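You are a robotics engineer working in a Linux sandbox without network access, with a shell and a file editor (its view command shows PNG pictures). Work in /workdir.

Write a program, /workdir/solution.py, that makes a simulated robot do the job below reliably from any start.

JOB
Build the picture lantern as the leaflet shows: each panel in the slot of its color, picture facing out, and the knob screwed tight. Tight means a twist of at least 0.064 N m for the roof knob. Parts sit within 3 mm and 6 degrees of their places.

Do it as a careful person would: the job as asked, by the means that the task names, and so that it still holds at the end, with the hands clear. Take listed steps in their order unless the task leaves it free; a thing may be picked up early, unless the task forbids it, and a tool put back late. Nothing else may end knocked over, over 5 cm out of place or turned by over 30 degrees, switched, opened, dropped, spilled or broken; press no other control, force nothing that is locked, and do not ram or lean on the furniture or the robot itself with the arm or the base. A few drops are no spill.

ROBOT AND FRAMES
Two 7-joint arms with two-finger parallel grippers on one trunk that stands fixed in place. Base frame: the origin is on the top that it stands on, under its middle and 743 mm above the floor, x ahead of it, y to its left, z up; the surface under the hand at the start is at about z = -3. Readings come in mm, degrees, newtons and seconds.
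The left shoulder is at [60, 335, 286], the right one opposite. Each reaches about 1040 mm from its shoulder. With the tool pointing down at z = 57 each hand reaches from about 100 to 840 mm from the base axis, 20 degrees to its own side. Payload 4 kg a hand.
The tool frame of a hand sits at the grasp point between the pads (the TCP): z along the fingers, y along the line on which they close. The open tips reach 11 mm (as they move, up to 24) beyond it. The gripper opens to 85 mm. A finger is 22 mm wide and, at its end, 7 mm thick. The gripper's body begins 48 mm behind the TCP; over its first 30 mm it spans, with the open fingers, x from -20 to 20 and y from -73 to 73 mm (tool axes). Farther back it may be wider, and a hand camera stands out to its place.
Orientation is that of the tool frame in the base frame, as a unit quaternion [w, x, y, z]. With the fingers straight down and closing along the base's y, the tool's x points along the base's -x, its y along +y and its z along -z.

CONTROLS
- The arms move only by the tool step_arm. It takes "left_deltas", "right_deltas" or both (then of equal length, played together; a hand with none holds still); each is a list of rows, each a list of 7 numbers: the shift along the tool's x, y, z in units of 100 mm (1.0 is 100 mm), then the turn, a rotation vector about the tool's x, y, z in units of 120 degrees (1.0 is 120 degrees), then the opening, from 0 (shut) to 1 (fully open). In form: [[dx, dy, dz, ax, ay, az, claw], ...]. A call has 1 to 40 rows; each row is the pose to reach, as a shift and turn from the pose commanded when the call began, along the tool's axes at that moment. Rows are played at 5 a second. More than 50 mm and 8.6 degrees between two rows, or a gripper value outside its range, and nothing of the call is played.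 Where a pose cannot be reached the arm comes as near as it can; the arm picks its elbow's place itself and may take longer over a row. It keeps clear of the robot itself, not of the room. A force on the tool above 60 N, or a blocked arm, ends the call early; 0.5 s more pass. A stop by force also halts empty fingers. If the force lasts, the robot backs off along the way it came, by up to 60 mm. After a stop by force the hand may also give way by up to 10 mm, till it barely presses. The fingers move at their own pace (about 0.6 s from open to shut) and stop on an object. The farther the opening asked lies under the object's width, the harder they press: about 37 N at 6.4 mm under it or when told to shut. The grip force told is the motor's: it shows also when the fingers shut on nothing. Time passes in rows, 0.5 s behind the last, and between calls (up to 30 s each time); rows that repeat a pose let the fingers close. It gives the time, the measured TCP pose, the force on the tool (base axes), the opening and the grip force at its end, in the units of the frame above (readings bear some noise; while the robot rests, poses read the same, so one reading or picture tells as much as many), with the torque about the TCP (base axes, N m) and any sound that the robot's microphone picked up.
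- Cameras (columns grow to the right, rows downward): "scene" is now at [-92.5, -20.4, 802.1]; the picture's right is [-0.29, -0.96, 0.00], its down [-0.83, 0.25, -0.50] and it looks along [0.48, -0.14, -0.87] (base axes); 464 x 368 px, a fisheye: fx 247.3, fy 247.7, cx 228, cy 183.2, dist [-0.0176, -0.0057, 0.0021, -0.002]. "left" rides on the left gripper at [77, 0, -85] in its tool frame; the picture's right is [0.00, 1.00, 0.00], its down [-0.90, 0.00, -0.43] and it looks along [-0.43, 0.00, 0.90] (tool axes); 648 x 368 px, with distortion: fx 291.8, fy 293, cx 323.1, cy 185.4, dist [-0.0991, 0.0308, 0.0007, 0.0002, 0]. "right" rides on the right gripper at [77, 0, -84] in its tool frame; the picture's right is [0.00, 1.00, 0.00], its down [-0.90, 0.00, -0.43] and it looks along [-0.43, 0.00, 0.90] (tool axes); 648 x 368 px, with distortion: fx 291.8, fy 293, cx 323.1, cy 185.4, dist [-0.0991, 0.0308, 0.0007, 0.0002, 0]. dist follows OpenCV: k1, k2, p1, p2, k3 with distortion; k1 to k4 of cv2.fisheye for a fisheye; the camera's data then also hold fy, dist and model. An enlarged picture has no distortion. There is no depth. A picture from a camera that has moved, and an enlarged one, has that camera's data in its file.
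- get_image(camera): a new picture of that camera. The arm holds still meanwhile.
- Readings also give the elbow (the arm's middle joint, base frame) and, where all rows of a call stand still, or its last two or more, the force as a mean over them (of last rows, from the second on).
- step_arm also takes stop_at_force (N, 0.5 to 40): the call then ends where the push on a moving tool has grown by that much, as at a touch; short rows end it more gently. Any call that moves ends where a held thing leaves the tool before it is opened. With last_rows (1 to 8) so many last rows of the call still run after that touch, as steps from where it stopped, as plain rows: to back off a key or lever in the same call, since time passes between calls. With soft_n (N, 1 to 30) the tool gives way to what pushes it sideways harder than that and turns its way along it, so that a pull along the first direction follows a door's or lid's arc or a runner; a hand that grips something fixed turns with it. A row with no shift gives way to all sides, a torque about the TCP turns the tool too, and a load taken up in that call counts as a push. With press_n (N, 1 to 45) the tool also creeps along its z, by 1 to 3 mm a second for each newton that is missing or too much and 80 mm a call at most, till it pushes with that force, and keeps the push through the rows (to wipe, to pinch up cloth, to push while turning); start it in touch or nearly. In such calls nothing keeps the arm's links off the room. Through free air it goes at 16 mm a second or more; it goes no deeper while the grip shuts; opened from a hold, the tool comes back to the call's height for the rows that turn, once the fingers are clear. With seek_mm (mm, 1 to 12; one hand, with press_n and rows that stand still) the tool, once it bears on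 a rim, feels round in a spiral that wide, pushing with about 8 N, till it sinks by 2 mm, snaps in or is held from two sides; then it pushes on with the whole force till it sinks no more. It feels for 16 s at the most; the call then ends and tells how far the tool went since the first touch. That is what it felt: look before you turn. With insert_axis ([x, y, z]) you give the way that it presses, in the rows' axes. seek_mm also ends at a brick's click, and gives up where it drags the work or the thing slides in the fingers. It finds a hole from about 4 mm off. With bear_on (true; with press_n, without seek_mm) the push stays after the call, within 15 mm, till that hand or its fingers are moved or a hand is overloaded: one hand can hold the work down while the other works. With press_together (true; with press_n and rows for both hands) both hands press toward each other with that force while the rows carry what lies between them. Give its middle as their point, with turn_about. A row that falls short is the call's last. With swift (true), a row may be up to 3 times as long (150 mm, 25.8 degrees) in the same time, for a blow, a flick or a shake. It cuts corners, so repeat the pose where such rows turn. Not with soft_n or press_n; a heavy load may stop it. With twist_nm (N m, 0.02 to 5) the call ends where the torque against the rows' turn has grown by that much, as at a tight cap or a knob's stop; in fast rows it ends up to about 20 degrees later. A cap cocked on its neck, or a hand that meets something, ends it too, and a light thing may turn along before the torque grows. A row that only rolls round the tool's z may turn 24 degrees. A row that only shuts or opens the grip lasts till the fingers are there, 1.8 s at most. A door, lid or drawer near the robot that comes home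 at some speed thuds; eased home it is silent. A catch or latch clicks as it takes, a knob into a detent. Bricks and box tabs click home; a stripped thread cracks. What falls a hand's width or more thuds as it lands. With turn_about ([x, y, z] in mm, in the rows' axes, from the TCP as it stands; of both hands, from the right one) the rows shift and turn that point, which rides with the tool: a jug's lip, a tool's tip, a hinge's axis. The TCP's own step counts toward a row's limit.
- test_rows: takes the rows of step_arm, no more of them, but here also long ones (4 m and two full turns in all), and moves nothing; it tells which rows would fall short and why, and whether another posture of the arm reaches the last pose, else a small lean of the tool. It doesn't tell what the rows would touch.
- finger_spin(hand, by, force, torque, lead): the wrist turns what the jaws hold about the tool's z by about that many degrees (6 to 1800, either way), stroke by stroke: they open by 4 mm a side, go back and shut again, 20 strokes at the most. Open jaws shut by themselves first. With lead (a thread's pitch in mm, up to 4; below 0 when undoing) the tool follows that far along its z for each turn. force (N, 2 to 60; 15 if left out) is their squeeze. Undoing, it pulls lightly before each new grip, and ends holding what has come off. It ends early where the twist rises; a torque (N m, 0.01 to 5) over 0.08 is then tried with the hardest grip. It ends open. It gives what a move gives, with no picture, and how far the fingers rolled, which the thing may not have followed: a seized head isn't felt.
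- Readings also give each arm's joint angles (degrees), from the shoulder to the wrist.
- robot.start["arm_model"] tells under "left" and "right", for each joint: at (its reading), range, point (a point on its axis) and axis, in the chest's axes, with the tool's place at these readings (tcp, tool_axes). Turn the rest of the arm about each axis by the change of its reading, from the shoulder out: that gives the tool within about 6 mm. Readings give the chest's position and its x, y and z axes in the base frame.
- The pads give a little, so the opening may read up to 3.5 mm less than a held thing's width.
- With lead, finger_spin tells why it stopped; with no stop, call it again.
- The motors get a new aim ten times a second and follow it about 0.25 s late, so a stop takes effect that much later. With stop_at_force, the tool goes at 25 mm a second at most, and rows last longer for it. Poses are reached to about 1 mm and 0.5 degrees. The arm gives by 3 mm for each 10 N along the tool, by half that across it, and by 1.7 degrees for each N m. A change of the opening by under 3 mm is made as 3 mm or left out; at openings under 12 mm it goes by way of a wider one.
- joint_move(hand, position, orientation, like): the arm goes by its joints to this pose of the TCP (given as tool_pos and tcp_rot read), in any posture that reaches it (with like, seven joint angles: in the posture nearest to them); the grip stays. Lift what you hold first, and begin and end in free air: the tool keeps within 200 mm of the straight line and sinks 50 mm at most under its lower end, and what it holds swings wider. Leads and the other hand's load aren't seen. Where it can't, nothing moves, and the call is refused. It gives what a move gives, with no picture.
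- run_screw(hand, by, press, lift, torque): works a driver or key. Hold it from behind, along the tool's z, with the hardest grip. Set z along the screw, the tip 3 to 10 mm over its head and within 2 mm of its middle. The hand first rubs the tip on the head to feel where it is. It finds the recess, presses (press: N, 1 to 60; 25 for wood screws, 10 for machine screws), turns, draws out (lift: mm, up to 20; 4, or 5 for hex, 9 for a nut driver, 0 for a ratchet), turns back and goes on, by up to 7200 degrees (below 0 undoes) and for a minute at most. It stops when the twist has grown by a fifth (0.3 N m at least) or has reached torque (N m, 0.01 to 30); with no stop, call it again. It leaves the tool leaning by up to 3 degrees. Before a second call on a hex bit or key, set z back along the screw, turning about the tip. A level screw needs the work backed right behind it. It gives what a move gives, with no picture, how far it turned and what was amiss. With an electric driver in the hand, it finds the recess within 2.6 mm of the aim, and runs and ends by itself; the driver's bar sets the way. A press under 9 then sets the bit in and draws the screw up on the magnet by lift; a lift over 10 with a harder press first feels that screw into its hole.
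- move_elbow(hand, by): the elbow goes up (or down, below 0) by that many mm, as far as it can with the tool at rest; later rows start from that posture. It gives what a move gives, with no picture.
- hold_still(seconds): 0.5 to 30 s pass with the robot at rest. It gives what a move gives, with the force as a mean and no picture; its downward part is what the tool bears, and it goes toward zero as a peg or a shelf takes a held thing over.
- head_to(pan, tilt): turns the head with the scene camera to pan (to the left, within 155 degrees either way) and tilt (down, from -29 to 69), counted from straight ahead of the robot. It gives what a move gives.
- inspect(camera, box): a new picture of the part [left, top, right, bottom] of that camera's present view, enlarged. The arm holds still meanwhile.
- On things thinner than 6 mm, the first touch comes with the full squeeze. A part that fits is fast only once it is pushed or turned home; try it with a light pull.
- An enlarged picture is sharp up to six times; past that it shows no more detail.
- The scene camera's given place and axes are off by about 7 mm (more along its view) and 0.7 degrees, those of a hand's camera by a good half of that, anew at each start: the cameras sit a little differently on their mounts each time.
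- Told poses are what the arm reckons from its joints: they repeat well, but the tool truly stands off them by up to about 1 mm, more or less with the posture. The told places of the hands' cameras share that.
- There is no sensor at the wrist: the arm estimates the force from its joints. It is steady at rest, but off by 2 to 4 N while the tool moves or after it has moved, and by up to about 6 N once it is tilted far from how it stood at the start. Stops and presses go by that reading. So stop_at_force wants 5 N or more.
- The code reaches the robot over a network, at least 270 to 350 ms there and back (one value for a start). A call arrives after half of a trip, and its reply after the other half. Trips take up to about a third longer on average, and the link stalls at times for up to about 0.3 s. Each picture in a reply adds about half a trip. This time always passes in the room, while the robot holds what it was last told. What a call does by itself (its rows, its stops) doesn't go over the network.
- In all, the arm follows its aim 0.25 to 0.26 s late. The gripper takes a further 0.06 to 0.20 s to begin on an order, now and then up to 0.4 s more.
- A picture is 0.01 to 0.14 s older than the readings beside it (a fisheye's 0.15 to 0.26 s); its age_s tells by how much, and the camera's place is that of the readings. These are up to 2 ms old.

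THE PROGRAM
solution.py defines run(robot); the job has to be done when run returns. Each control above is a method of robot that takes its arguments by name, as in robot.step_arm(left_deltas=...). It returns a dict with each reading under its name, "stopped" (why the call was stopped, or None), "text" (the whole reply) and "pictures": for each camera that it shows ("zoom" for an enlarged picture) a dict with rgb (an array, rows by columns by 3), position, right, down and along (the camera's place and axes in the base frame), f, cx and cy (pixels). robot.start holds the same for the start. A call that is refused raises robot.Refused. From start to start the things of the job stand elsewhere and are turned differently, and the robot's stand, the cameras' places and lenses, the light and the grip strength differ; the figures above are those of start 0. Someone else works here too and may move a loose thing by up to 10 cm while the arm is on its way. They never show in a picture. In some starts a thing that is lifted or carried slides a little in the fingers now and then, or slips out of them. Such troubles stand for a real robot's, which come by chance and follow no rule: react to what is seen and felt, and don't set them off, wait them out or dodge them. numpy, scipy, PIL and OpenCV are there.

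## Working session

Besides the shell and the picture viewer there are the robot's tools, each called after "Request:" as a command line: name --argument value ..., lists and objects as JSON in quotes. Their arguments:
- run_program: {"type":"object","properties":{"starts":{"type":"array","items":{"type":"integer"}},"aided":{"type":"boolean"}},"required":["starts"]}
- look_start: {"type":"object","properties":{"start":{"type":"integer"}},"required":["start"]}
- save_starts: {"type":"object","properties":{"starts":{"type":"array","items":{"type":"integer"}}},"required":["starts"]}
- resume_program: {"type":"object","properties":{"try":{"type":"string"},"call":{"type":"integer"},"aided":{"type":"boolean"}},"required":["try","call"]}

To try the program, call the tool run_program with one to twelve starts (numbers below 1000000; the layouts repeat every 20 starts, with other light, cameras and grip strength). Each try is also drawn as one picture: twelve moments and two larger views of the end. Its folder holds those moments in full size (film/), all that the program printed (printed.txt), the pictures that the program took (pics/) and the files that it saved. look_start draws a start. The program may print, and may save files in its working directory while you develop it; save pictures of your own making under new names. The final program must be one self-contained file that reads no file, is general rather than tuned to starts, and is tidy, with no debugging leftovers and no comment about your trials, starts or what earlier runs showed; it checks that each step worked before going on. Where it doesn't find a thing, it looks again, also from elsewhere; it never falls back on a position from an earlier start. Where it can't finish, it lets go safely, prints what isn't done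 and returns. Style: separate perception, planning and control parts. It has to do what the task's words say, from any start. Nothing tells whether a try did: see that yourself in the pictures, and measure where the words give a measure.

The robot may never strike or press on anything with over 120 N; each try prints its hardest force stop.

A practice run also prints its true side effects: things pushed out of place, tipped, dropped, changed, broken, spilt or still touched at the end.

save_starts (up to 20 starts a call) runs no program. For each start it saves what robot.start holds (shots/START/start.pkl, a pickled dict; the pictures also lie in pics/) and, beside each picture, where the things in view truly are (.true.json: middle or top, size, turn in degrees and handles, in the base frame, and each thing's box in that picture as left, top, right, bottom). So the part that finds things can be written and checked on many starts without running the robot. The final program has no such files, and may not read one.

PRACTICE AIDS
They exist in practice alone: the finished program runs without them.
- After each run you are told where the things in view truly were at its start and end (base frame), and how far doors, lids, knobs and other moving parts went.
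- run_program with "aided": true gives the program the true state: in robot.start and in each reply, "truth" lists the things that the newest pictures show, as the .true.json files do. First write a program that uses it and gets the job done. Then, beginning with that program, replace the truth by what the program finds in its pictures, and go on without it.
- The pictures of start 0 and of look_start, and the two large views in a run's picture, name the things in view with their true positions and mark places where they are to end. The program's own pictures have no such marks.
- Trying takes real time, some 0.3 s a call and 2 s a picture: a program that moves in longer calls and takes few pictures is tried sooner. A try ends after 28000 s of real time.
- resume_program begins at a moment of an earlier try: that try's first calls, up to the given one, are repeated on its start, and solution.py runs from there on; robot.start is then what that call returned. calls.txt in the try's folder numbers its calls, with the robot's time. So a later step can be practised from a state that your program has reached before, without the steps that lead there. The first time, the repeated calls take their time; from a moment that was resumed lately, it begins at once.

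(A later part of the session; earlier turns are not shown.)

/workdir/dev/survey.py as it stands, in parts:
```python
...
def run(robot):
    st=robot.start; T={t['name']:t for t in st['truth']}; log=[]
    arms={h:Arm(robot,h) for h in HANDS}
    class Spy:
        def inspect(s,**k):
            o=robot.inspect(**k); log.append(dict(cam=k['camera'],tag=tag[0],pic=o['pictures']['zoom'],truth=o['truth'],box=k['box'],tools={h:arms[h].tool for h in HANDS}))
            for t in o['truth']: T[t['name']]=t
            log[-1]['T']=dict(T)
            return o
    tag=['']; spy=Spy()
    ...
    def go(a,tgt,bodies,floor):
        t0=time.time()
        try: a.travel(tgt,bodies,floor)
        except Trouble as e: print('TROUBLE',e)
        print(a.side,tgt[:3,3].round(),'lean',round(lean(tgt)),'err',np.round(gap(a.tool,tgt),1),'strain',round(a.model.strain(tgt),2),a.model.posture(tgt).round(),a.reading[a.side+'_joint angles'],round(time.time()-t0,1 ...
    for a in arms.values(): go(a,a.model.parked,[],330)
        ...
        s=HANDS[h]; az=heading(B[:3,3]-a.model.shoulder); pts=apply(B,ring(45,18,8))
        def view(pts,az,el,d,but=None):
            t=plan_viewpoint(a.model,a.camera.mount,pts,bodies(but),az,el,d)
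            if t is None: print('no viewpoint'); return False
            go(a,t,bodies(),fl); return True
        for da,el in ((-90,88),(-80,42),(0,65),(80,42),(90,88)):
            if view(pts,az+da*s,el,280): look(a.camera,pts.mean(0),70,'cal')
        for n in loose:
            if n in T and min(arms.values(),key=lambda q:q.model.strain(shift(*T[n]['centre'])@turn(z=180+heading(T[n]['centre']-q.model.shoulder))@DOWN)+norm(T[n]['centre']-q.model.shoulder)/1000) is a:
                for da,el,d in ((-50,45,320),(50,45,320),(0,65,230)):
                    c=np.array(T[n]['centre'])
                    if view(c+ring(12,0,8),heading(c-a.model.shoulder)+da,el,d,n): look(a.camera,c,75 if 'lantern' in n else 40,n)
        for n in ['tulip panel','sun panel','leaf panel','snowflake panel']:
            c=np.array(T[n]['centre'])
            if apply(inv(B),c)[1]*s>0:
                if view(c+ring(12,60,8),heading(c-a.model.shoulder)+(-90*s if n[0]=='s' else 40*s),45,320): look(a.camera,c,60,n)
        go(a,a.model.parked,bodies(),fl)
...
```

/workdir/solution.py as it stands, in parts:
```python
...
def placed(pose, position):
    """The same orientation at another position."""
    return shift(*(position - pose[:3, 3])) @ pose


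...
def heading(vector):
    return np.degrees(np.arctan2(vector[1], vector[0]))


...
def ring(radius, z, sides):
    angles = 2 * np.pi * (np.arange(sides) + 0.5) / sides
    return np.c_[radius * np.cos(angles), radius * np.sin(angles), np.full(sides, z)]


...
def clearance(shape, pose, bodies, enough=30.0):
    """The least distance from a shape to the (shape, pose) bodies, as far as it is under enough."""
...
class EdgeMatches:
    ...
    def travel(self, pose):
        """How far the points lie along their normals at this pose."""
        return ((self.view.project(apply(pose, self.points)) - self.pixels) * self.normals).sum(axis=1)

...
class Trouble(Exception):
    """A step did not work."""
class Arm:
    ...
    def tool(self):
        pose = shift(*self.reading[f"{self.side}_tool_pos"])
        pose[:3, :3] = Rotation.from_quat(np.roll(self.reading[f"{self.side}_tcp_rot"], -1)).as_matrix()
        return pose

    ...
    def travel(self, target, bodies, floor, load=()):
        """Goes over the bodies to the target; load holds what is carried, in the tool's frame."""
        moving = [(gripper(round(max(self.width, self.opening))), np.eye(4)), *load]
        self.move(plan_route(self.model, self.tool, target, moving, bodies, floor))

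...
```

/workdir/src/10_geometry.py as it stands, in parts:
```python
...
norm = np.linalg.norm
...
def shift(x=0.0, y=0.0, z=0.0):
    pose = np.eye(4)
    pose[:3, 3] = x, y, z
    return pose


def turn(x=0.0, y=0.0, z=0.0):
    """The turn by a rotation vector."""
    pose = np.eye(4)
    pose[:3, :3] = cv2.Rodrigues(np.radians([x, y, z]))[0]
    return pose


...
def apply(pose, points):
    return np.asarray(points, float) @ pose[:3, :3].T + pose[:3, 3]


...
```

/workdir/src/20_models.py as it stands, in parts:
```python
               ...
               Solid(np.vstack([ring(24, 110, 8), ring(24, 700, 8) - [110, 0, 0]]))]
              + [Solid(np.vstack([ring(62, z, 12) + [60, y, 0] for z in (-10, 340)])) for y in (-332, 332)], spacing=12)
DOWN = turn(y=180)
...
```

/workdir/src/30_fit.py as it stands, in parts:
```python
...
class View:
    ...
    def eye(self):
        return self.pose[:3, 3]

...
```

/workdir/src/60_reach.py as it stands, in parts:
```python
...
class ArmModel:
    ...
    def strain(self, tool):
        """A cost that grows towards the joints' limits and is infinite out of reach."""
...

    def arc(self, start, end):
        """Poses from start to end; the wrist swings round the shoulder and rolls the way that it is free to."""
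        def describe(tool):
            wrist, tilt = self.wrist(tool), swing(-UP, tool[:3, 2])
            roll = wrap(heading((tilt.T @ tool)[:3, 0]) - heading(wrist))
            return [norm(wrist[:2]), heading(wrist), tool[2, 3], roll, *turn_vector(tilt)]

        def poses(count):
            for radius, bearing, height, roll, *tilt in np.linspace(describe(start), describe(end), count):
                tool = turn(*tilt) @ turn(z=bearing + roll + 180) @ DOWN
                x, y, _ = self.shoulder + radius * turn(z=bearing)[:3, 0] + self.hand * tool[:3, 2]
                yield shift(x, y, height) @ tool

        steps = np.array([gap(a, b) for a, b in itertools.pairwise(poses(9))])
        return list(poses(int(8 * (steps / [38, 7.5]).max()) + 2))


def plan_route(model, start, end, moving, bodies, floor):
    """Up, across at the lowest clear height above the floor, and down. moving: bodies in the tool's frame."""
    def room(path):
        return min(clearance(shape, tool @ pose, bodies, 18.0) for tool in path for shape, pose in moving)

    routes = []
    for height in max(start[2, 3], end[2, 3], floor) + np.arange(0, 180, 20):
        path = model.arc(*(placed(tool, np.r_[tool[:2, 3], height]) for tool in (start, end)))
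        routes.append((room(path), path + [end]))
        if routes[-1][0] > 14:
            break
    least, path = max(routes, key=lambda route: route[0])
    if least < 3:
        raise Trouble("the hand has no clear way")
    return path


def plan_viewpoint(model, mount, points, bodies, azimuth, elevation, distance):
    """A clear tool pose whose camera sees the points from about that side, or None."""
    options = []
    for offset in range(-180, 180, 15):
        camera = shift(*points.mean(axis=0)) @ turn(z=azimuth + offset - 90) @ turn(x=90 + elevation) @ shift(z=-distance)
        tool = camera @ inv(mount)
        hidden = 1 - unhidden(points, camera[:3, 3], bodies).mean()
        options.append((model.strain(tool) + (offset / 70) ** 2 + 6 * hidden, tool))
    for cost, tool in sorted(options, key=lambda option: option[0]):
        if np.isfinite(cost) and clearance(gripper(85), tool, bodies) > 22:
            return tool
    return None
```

Request:
run_program --starts '[9,17]' --aided true

```text
start 9: the program ran to its end; ended at 145 s after 68 calls; force stops 0; side effects: none; picture: runs/008_start9/film.png
truly, at the start (base frame, mm): tulip panel middle [327.0, 44.0, 48.0], turned -95.0 degrees; sun panel middle [353.0, 357.0, 48.0], turned -95.0 degrees; leaf panel middle [345.0, 253.0, 48.0], turned -95.0 degrees; snowflake panel middle [318.0, -61.0, 48.0], turned -95.0 degrees; battery tea light middle [182.0, 276.0, 26.0], turned -132.0 degrees; lantern roof middle [14.0, 128.0, 26.0], turned -16.0 degrees; roof knob middle [186.0, -164.0, 11.0], turned 27.0 degrees; lantern leaflet middle [540.0, 193.0, 132.0], turned -86.0 degrees; yellow t-shirt middle [433.0, 579.0, 33.0], its own corners (two of the hem, then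 the upper outer ends) [[434.0, 513.0, 1.0], [433.0, 561.0, 1.0], [535.0, 604.0, 1.0], [356.0, 531.0, 1.0]], the middle of its top edge [452.0, 656.0, 1.0], 19% lying open; lantern board middle [268.0, 154.0, 10.0], turned -95.0 degrees; lantern base middle [218.0, 158.0, 17.0], turned -95.0 degrees; folded yellow t-shirt middle [377.0, -298.0, 39.0], turned -94.0 degrees; folded yellow t-shirt middle [387.0, -307.0, 18.0], turned -96.0 degrees; shirts board middle [376.0, -302.0, 4.0], turned -95.0 degrees
truly, at the end (base frame, mm): tulip panel middle [327.0, 44.0, 48.0], turned -95.0 degrees; sun panel middle [353.0, 357.0, 48.0], turned -95.0 degrees; leaf panel middle [345.0, 253.0, 48.0], turned -95.0 degrees; snowflake panel middle [318.0, -61.0, 48.0], turned -95.0 degrees; battery tea light middle [182.0, 276.0, 26.0], turned -132.0 degrees; lantern roof middle [14.0, 128.0, 26.0], turned -16.0 degrees; roof knob middle [186.0, -164.0, 11.0], turned 27.0 degrees; folded yellow t-shirt middle [377.0, -298.0, 39.0], turned -94.0 degrees; yellow t-shirt middle [433.0, 579.0, 33.0], its own corners (two of the hem, then the upper outer ends) [[434.0, 513.0, 1.0], [433.0, 561.0, 1.0], [535.0, 604.0, 1.0], [356.0, 531.0, 1.0]], the middle of its top edge [452.0, 656.0, 1.0], 19% lying open; folded yellow t-shirt middle [387.0, -307.0, 18.0], turned -96.0 degrees; shirts board middle [376.0, -302.0, 4.0], turned -95.0 degrees; lantern leaflet middle [540.0, 193.0, 132.0], turned -86.0 degrees
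8.1] 3.0
left [363. 232. 280.] lean 19 err [1.3 0.3] strain 0.02 [ 34.  11.   0. 102.  16.  79.  47.] [68.6, 13.2, 43.9, 103.6, 8.4, 76.6, 58.1] 3.7
left [460. 304. 280.] lean 19 err [0.9 0.5] strain 0.01 [ -1.  27.   0.  79.  -7.  92. -22.] [32.5, 37.1, 62.8, 80.4, -31.0, 101.8, 6.0] 2.6
left [362. 450. 331.] lean 0 err [1.  0.3] strain 0.0 [-21.   2.   0. 100.   0.  78.  21.] [43.6, 1.7, 68.3, 101.4, -1.5, 77.7, 25.1] 1.7
right [245. 150. 197.] lean 24 err [0.5 0.1] strain 0.05 [ 56.  38.   0.  79. -24.  72. 115.] [52.1, 37.7, -5.9, 78.8, -20.2, 71.4, 113.5] 5.1
right [115. 154. 165.] lean 22 err [0.9 0.3] strain 0.06 [98. 34.  0. 92. 26. 59. 70.] [102.8, 33.2, 8.1, 93.4, 21.9, 57.1, 74.2] 1.8
right [231. 197. 194.] lean 1 err [0.9 0.2] strain 0.0 [72. 38.  0. 73. -0. 68.  0.] [85.5, 39.0, 25.4, 74.1, -17.0, 70.0, 13.1] 4.2
right [320. 144. 165.] lean 22 err [0.6 0.3] strain 0.03 [ 51.  47.   0.  67. -19.  79. -53.] [66.9, 49.2, 34.7, 67.9, -41.7, 88.0, -37.2] 2.3
right [191. 166. 197.] lean 24 err [0.6 0.4] strain 0.05 [  89.   37.    0.   79.   24.   72. -116.] [111.8, 41.4, 41.8, 81.1, -2.5, 67.8, -93.9] 2.5
right [301. 241. 198.] lean 19 err [0.8 0.4] strain 0.05 [ 58.  52.   0.  48. -19.  86. -72.] [64.9, 52.3, 20.0, 49.1, -33.9, 89.0, -64.2] 1.7
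right [108. 176. 198.] lean 19 err [0.5 0.3] strain 0.56 [ 92.  24.   0. 101.  18.  41. 129.] [79.3, 24.6, -17.1, 101.4, 28.7, 43.4, 121.2] 7.1
TROUBLE the right hand fell short
right [201. 282. 149.] lean 1 err [224.  118.9] strain 0.02 [ 78.  51.   0.  56.   0.  73. -59.] [82.8, 28.5, -4.6, 60.6, 8.5, 81.9, 50.5] 5.3
TROUBLE the right hand fell short
right [134. 162. 198.] lean 19 err [172.5 124.6] strain 0.03 [ 72.  38.   0.  75. -16.  78. -51.] [82.8, 28.5, -4.6, 60.6, 8.5, 81.9, 50.5] 2.1
TROUBLE the right hand fell short
right [-89. 198. 198.] lean 19 err [274.7  23.8] strain 0.39 [112.  51.   0.  50.  11.  95.  34.] [83.1, 28.3, -4.7, 61.3, 8.6, 81.5, 50.1] 1.5
right [ 13. 148. 149.] lean 1 err [1.1 0.2] strain 0.0 [96. 32.  0. 93. -0. 54.  0.] [96.2, 32.0, 1.3, 93.9, -0.9, 53.6, 1.7] 2.0
right [447.  11. 280.] lean 19 err [0.9 0.3] strain 0.06 [ 33.  39.   0.  58. -15.  96. -48.] [44.2, 40.3, 25.4, 58.7, -28.3, 99.6, -38.0] 3.0
right [228.  24. 280.] lean 19 err [1.  0.2] strain 0.03 [78. 20.  0. 90. 17. 80. 54.] [75.0, 19.6, -3.7, 91.2, 18.1, 80.3, 53.7] 3.3
right [ 364. -449.  331.] lean 0 err [1.9 0.3] strain 0.0 [-21.   2.   0. 100.  -0.  78.  21.] [16.3, 2.3, 39.5, 100.2, -1.2, 78.1, 23.5] 3.2

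start 17: the program ran to its end; ended at 149 s after 66 calls; force stops 0; side effects: none; picture: runs/008_start17/film.png
truly, at the start (base frame, mm): tulip panel middle [388.0, -123.0, 42.0], turned -86.0 degrees; sun panel middle [367.0, 191.0, 42.0], turned -86.0 degrees; leaf panel middle [374.0, 86.0, 42.0], turned -86.0 degrees; snowflake panel middle [396.0, -228.0, 42.0], turned -86.0 degrees; battery tea light middle [306.0, 263.0, 16.0], turned 136.0 degrees; lantern roof middle [246.0, -143.0, 28.0], turned 0.0 degrees; roof knob middle [146.0, -231.0, 6.0], turned 89.0 degrees; lantern leaflet middle [568.0, 85.0, 126.0], turned -89.0 degrees; lantern board middle [313.0, -23.0, 4.0], turned -86.0 degrees; lantern base middle [264.0, -26.0, 11.0], turned -86.0 degrees; folded yellow t-shirt middle [489.0, -454.0, 33.0], turned -85.0 degrees; folded yellow t-shirt middle [501.0, -461.0, 12.0], turned -87.0 degrees; shirts board middle [488.0, -457.0, -2.0], turned -86.0 degrees; yellow t-shirt middle [412.0, 422.0, 27.0], its own corners (two of the hem, then the upper outer ends) [[423.0, 357.0, -5.0], [415.0, 405.0, -5.0], [509.0, 462.0, -5.0], [343.0, 363.0, -5.0]], the middle of its top edge [420.0, 501.0, -5.0], 19% lying open
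truly, at the end (base frame, mm): tulip panel middle [388.0, -123.0, 42.0], turned -86.0 degrees; sun panel middle [367.0, 191.0, 42.0], turned -86.0 degrees; leaf panel middle [374.0, 86.0, 42.0], turned -86.0 degrees; snowflake panel middle [396.0, -228.0, 42.0], turned -86.0 degrees; battery tea light middle [306.0, 263.0, 16.0], turned 136.0 degrees; lantern roof middle [246.0, -143.0, 28.0], turned 0.0 degrees; roof knob middle [146.0, -231.0, 6.0], turned 89.0 degrees; yellow t-shirt middle [412.0, 422.0, 27.0], its own corners (two of the hem, then the upper outer ends) [[423.0, 357.0, -5.0], [415.0, 405.0, -5.0], [509.0, 462.0, -5.0], [343.0, 363.0, -5.0]], the middle of its top edge [420.0, 501.0, -5.0], 19% lying open; folded yellow t-shirt middle [489.0, -454.0, 33.0], turned -85.0 degrees; folded yellow t-shirt middle [501.0, -461.0, 12.0], turned -87.0 degrees; shirts board middle [488.0, -457.0, -2.0], turned -86.0 degrees
ain 0.05 [ 79.  45.   0.  73.   0.  62. -88.] [78.8, 33.9, -26.3, 49.3, 20.8, 94.9, 35.3] 3.1
left [314.  78. 274.] lean 20 err [2.  0.4] strain 0.03 [59. 17.  0. 96. 17. 79. 51.] [44.4, 17.1, -18.6, 96.9, 21.0, 80.3, 46.1] 2.5
left [494. 122. 274.] lean 20 err [0.9 0.1] strain 0.06 [ 19.  37.   0.  63. -11.  96. -35.] [23.5, 37.1, 10.2, 63.3, -16.3, 97.1, -30.4] 2.9
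left [360. 450. 330.] lean 0 err [0.6 0.2] strain 0.0 [-21.   2.   0. 100.   0.  78.  21.] [-5.4, 1.8, 17.5, 100.4, -0.5, 78.0, 23.0] 2.8
right [284. -47. 191.] lean 23 err [1.2 0.1] strain 0.05 [ 33.  18.   0. 114. -28.  55. 117.] [-0.5, 24.0, -43.1, 113.5, -9.6, 49.8, 97.7] 3.4
right [190.  46. 159.] lean 23 err [0.4 0.3] strain 0.02 [84. 32.  0. 97. 19. 67. 42.] [68.2, 34.0, -24.8, 97.7, 31.4, 71.4, 29.7] 1.9
right [287.   7. 189.] lean 0 err [0.3 0.2] strain 0.0 [ 56.  21.   0. 104.  -0.  55.   0.] [46.7, 21.3, -12.1, 104.3, 5.3, 54.6, -4.8] 2.4
right [358. -68. 159.] lean 23 err [1.2 0.3] strain 0.02 [ 28.  32.   0.  98. -19.  66. -42.] [29.2, 31.3, 2.8, 98.6, -20.7, 66.6, -39.1] 2.5
right [237. -18. 191.] lean 23 err [1.4 0.1] strain 0.05 [  80.   18.    0.  114.   29.   55. -117.] [97.9, 17.6, 22.2, 115.8, 21.6, 51.9, -109.0] 1.9
right [397. 179. 189.] lean 20 err [1.6 0.5] strain 0.07 [ 47.  47.   0.  60. -20.  74. -84.] [50.5, 45.7, 8.2, 62.7, -26.5, 74.2, -79.1] 2.6
right [196. 206. 189.] lean 20 err [1.5 0.5] strain 0.22 [ 85.  32.   0.  88.  22.  51. 110.] [64.6, 36.3, -32.7, 87.9, 43.0, 58.9, 94.3] 4.8
right [308. 244. 139.] lean 0 err [0.5 0.4] strain 0.61 [  67.   52.    0.   55.    0.   73. -149.] [77.3, 52.1, 25.4, 58.6, -20.5, 73.1, -137.5] 6.1
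right [ 370. -153.  201.] lean 20 err [1.8 0.2] strain 0.01 [ 23.  26.   0.  97.  -9.  75. -23.] [27.3, 25.8, 7.5, 97.1, -11.5, 75.7, -19.5] 2.4
right [234. -20. 201.] lean 20 err [1.3 0.4] strain 0.01 [68. 26.  0. 97.  9. 75. 24.] [57.4, 27.0, -16.0, 96.9, 15.4, 76.0, 16.7] 2.4
right [ 260. -130.  151.] lean 0 err [0.8 0.5] strain 0.0 [ 46.  11.   0. 128.  -0.  40.   0.] [39.5, 10.8, -5.4, 128.7, 0.8, 40.5, 0.2] 1.9
right [ 503. -170.  275.] lean 20 err [0.9 0.4] strain 0.03 [ 13.  36.   0.  65. -11.  95. -35.] [19.5, 35.2, 13.4, 66.8, -17.4, 95.7, -28.5] 2.3
right [ 359. -110.  275.] lean 20 err [0.5 0.2] strain 0.03 [50. 18.  0. 94. 17. 79. 52.] [39.0, 18.4, -14.6, 94.5, 20.6, 80.3, 48.5] 2.9
right [ 359. -450.  330.] lean 0 err [1.7 0.4] strain 0.0 [-21.   2.   0. 100.  -0.  78.  21.] [-3.7, 1.4, 18.8, 100.6, -0.4, 77.7, 22.7] 2.6
```

```bash
cd /workdir && grep -B2 -A1 TROUBLE runs/008_start17/printed.txt | cut -c1-190; echo; head -12 runs/008_start9/printed.txt | cut -c1-190; grep -n -i "short\|clear" runs/008_start9/calls.txt | cut -c1-400 | head; tail -22 runs/008_start9/calls.txt | cut -c1-200
```

```text
left [240. -39. 191.] lean 23 err [1.2 0.6] strain 0.08 [  80.   27.    0.  100.   24.   64. -123.] [94.9, 26.3, 20.8, 101.7, 15.7, 60.3, -113.9] 2.1
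left [  34. -176.  178.] lean 20 err [1.3 0.3] strain 0.13 [104.  31.   0.  93.  24.  54.  88.] [82.4, 35.8, -34.9, 92.6, 44.5, 63.5, 71.7] 4.7
TROUBLE the left hand fell short
left [ 271. -234.  178.] lean 20 err [248.8 142.3] strain 0.03 [ 61.  55.   0.  46. -17.  90. -58.] [77.0, 33.7, -28.1, 57.7, 21.7, 87.6, 41.3] 4.4
TROUBLE the left hand fell short
left [ 166. -228.  129.] lean 0 err [265.  141.9] strain 0.05 [ 79.  45.   0.  73.   0.  62. -88.] [78.8, 33.9, -26.3, 49.3, 20.8, 94.9, 35.3] 3.1

left [362. 450. 331.] lean 0 err [0.9 0.3] strain 0.0 [-21.   2.   0. 100.   0.  78.  21.] [7.0, 1.8, 30.3, 100.5, -0.9, 78.1, 23.4] 3.8
right [ 364. -449.  331.] lean 0 err [1.2 0.4] strain 0.0 [-21.   2.   0. 100.  -0.  78.  21.] [16.5, 2.0, 40.4, 100.7, -1.6, 77.8, 24.3] 3.9
left [233. 180. 198.] lean 24 err [0.4 0.3] strain 0.14 [ 12.   3.   0. 132. -27.  56. 129.] [30.1, 3.1, 20.9, 132.8, -27.1, 57.5, 131.8] 3.3
left [153.  76. 165.] lean 22 err [1.  0.4] strain 0.01 [ 87.  19.   0. 118.  17.  61.  31.] [101.9, 19.5, 19.4, 119.5, 11.3, 58.8, 38.8] 2.1
left [246. 127. 194.] lean 1 err [0.3 0.4] strain 0.0 [ 49.   5.   0. 125.   0.  50.  -0.] [82.9, 3.8, 38.4, 126.8, -3.4, 49.3, 6.2] 2.2
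left [307. 213. 165.] lean 22 err [0.8 0.4] strain 0.01 [ 10.  19.   0. 118. -17.  61. -31.] [51.1, 27.6, 57.9, 119.4, -33.4, 72.1, -5.5] 2.3
left [194. 146. 198.] lean 24 err [0.5 0.5] strain 0.14 [  85.    3.    0.  132.   26.   57. -129.] [163.5, 17.0, 96.4, 134.6, 9.3, 49.0, -99.7] 2.0
left [  61. -151.  183.] lean 19 err [1.2 0.1] strain 0.07 [102.  32.   0.  91.  22.  62.  72.] [110.9, 31.3, 13.6, 92.2, 14.3, 59.1, 79.3] 4.7
left [268. -69. 183.] lean 19 err [0.9 0.2] strain 0.07 [ 50.  25.   0. 103. -25.  52. -84.] [85.7, 32.3, 54.3, 104.3, -49.7, 68.0, -59.7] 4.8
left [ 191. -184.  134.] lean 1 err [0.7 0.3] strain 0.0 [76. 39.  0. 83.  0. 57. -0.] [93.0, 41.1, 30.0, 84.5, -22.4, 60.1, 18.1] 3.0
left [363. 232. 280.] lean 19 err [1.3 0.3] strain 0.02 [ 34.  11.   0. 102.  16.  79.  47.] [68.6, 13.2, 43.9, 103.6, 8.4, 76.6, 58.1] 3.7
left [460. 304. 280.] lean 19 err [0.9 0.5] strain 0.01 [ -1.  27.   0.  79.  -7.  92. -22.] [32.5, 37.1, 62.8, 80.4, -31.0, 101.8, 6.0] 2.6
47 98.8 s inspect
48 101.5 s step_arm
49 101.8 s inspect
50 111.0 s step_arm
51 112.0 s step_arm
52 112.3 s inspect
53 117.3 s step_arm
54 118.4 s step_arm
55 118.7 s inspect
56 120.1 s step_arm
57 121.1 s step_arm
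58 121.4 s inspect
59 122.6 s step_arm
60 123.6 s step_arm
61 123.9 s inspect
62 127.3 s step_arm
63 127.6 s inspect
64 132.7 s step_arm
65 132.9 s inspect
66 138.6 s step_arm
67 138.9 s inspect
68 144.4 s step_arm
```

```bash
cd /workdir/dev && cat >> dv.py <<'E'
def fk(st,side,q):
    m=st['arm_model'][side]; T=np.eye(4); pts=[]
    for i in range(7):
        p=np.array(m['point'][i]); pts.append(apply(T,p))
        T=T@shift(*p)@turn(*np.array(m['axis'][i])*(q[i]-m['at'][i]))@shift(*-p)
    return np.array(pts+[apply(T,m['tcp'])])+st['chest position']
E
python -c "
from dv import *
st=pickle.load(open('/workdir/shots/2/start.pkl','rb'))
for l,r in (([77.0, 33.7, -28.1, 57.7, 21.7, 87.6, 41.3],[0,1.4,20,100.6,0,77,22]),([78.8, 33.9, -26.3, 49.3, 20.8, 94.9, 35.3],[0,1.4,20,100.6,0,77,22]),([43.6, 1.7, 68.3, 101.4, -1.5, 77.7, 25.1],[82.8, 28.5, -4.6, 60.6, 8.5, 81.9, 50.5]),([43.6, 1.7, 68.3, 101.4, -1.5, 77.7, 25.1],[64.9, 52.3, 20.0, 49.1, -33.9, 89.0, -64.2]),([-5.4, 1.8, 17.5, 100.4, -0.5, 78.0, 23.0],[64.6, 36.3, -32.7, 87.9, 43.0, 58.9, 94.3]),([82.4, 35.8, -34.9, 92.6, 44.5, 63.5, 71.7],[0,1.4,20,100.6,0,77,22])):
    a,b=fk(st,'left',l),fk(st,'right',r)
    A,B=[np.vstack([np.linspace(p,q,30) for p,q in zip(x,x[1:])]) for x in (a,b)]
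    D=norm(A[:,None]-B,axis=2); i,j=np.unravel_index(D.argmin(),D.shape); print(D.min().round(),A[i].round(),B[j].round(),a[-1].round(),b[-1].round())
"
```

```text
110.0 [  85. -230.  342.] [  61. -337.  336.] [  85. -230.  342.] [ 368. -440.  332.]
111.0 [  87. -231.  382.] [  62. -338.  380.] [  87. -231.  382.] [ 368. -440.  332.]
126.0 [ 67. 334. 358.] [137. 229. 357.] [362. 449. 331.] [137. 229. 357.]
222.0 [362. 449. 331.] [343. 228. 317.] [362. 449. 331.] [302. 240. 197.]
178.0 [ 61. 337. 344.] [148. 182. 345.] [359. 451. 331.] [196. 207. 189.]
158.0 [  33. -175.  177.] [  60. -331.  171.] [  33. -175.  177.] [ 368. -440.  332.]
```

```bash
cd /workdir && python - <<'E'
s=open('src/20_models.py').read()
s=s.replace("for z in (-10, 340)","for z in (-10, 760)").replace("ring(62, z, 12)","ring(66, z, 12)")
open('src/20_models.py','w').write(s)
s=open('src/60_reach.py').read()
s=s.replace('''    def arc(self, start, end):
        """Poses from start to end; the wrist swings round the shoulder and rolls the way that it is free to."""''','''    def arc(self, start, end, bulge):
        """Poses from start to end; the wrist swings round the shoulder and rolls the way that it is free to."""''')
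s=s.replace('''            for radius, bearing, height, roll, *tilt in np.linspace(describe(start), describe(end), count):
''','''            states = np.linspace(describe(start), describe(end), count)
            states[:, 0] += bulge * np.sin(np.linspace(0, np.pi, count))
            for radius, bearing, height, roll, *tilt in states:
''')
a=s.index('def plan_route'); b=s.index('def plan_viewpoint')
s=s[:a]+'''def plan_route(model, start, end, moving, bodies, floor):
    """Up, across at the lowest clear height above the floor, and down. moving: bodies in the tool's frame."""
    lowest = max(start[2, 3], end[2, 3], floor)
    detours = sorted(itertools.product(range(0, 200, 20), (0, -70, 70, -150, 150)), key=lambda d: d[0] + abs(d[1]))
    for margin, (rise, bulge) in itertools.product((16, 4), detours):
        path = model.arc(*(placed(tool, np.r_[tool[:2, 3], lowest + rise]) for tool in (start, end)), bulge)
        if all(np.isfinite(model.strain(tool)) for tool in path[len(path) // 3:-1]) and all(
                clearance(shape, tool @ pose, bodies, margin) >= margin for tool in path[1:] for shape, pose in moving):
            return path + [end]
    raise Trouble("the hand has no clear way")


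'''+s[b:]
open('src/60_reach.py','w').write(s)
s=open('dev/survey.py').read()
s=s.replace("    st=robot.start;","    LOG=open('log.txt','w'); st=robot.start;").replace("round(time.time()-t0,1))","round(time.time()-t0,1),file=LOG,flush=True)")
s=s.replace("a.travel(tgt,bodies,floor)","a.travel(tgt,bodies+[q.body for q in arms.values() if q is not a],floor)")
s=s.replace("key=lambda q:q.model.strain(shift(*T[n]['centre'])@turn(z=180+heading(T[n]['centre']-q.model.shoulder))@DOWN)+norm(T[n]['centre']-q.model.shoulder)/1000)","key=lambda q:min(9,q.model.strain(shift(*T[n]['centre'])@turn(z=180+heading(T[n]['centre']-q.model.shoulder))@DOWN))+norm(T[n]['centre']-q.model.shoulder)/200)")
s=s.replace("print('TROUBLE',e)","print('TROUBLE',e,tgt[:3,3].round())")
open('dev/survey.py','w').write(s)
E
cat src/*.py dev/survey.py > solution.py
```

```text
(no output)
```

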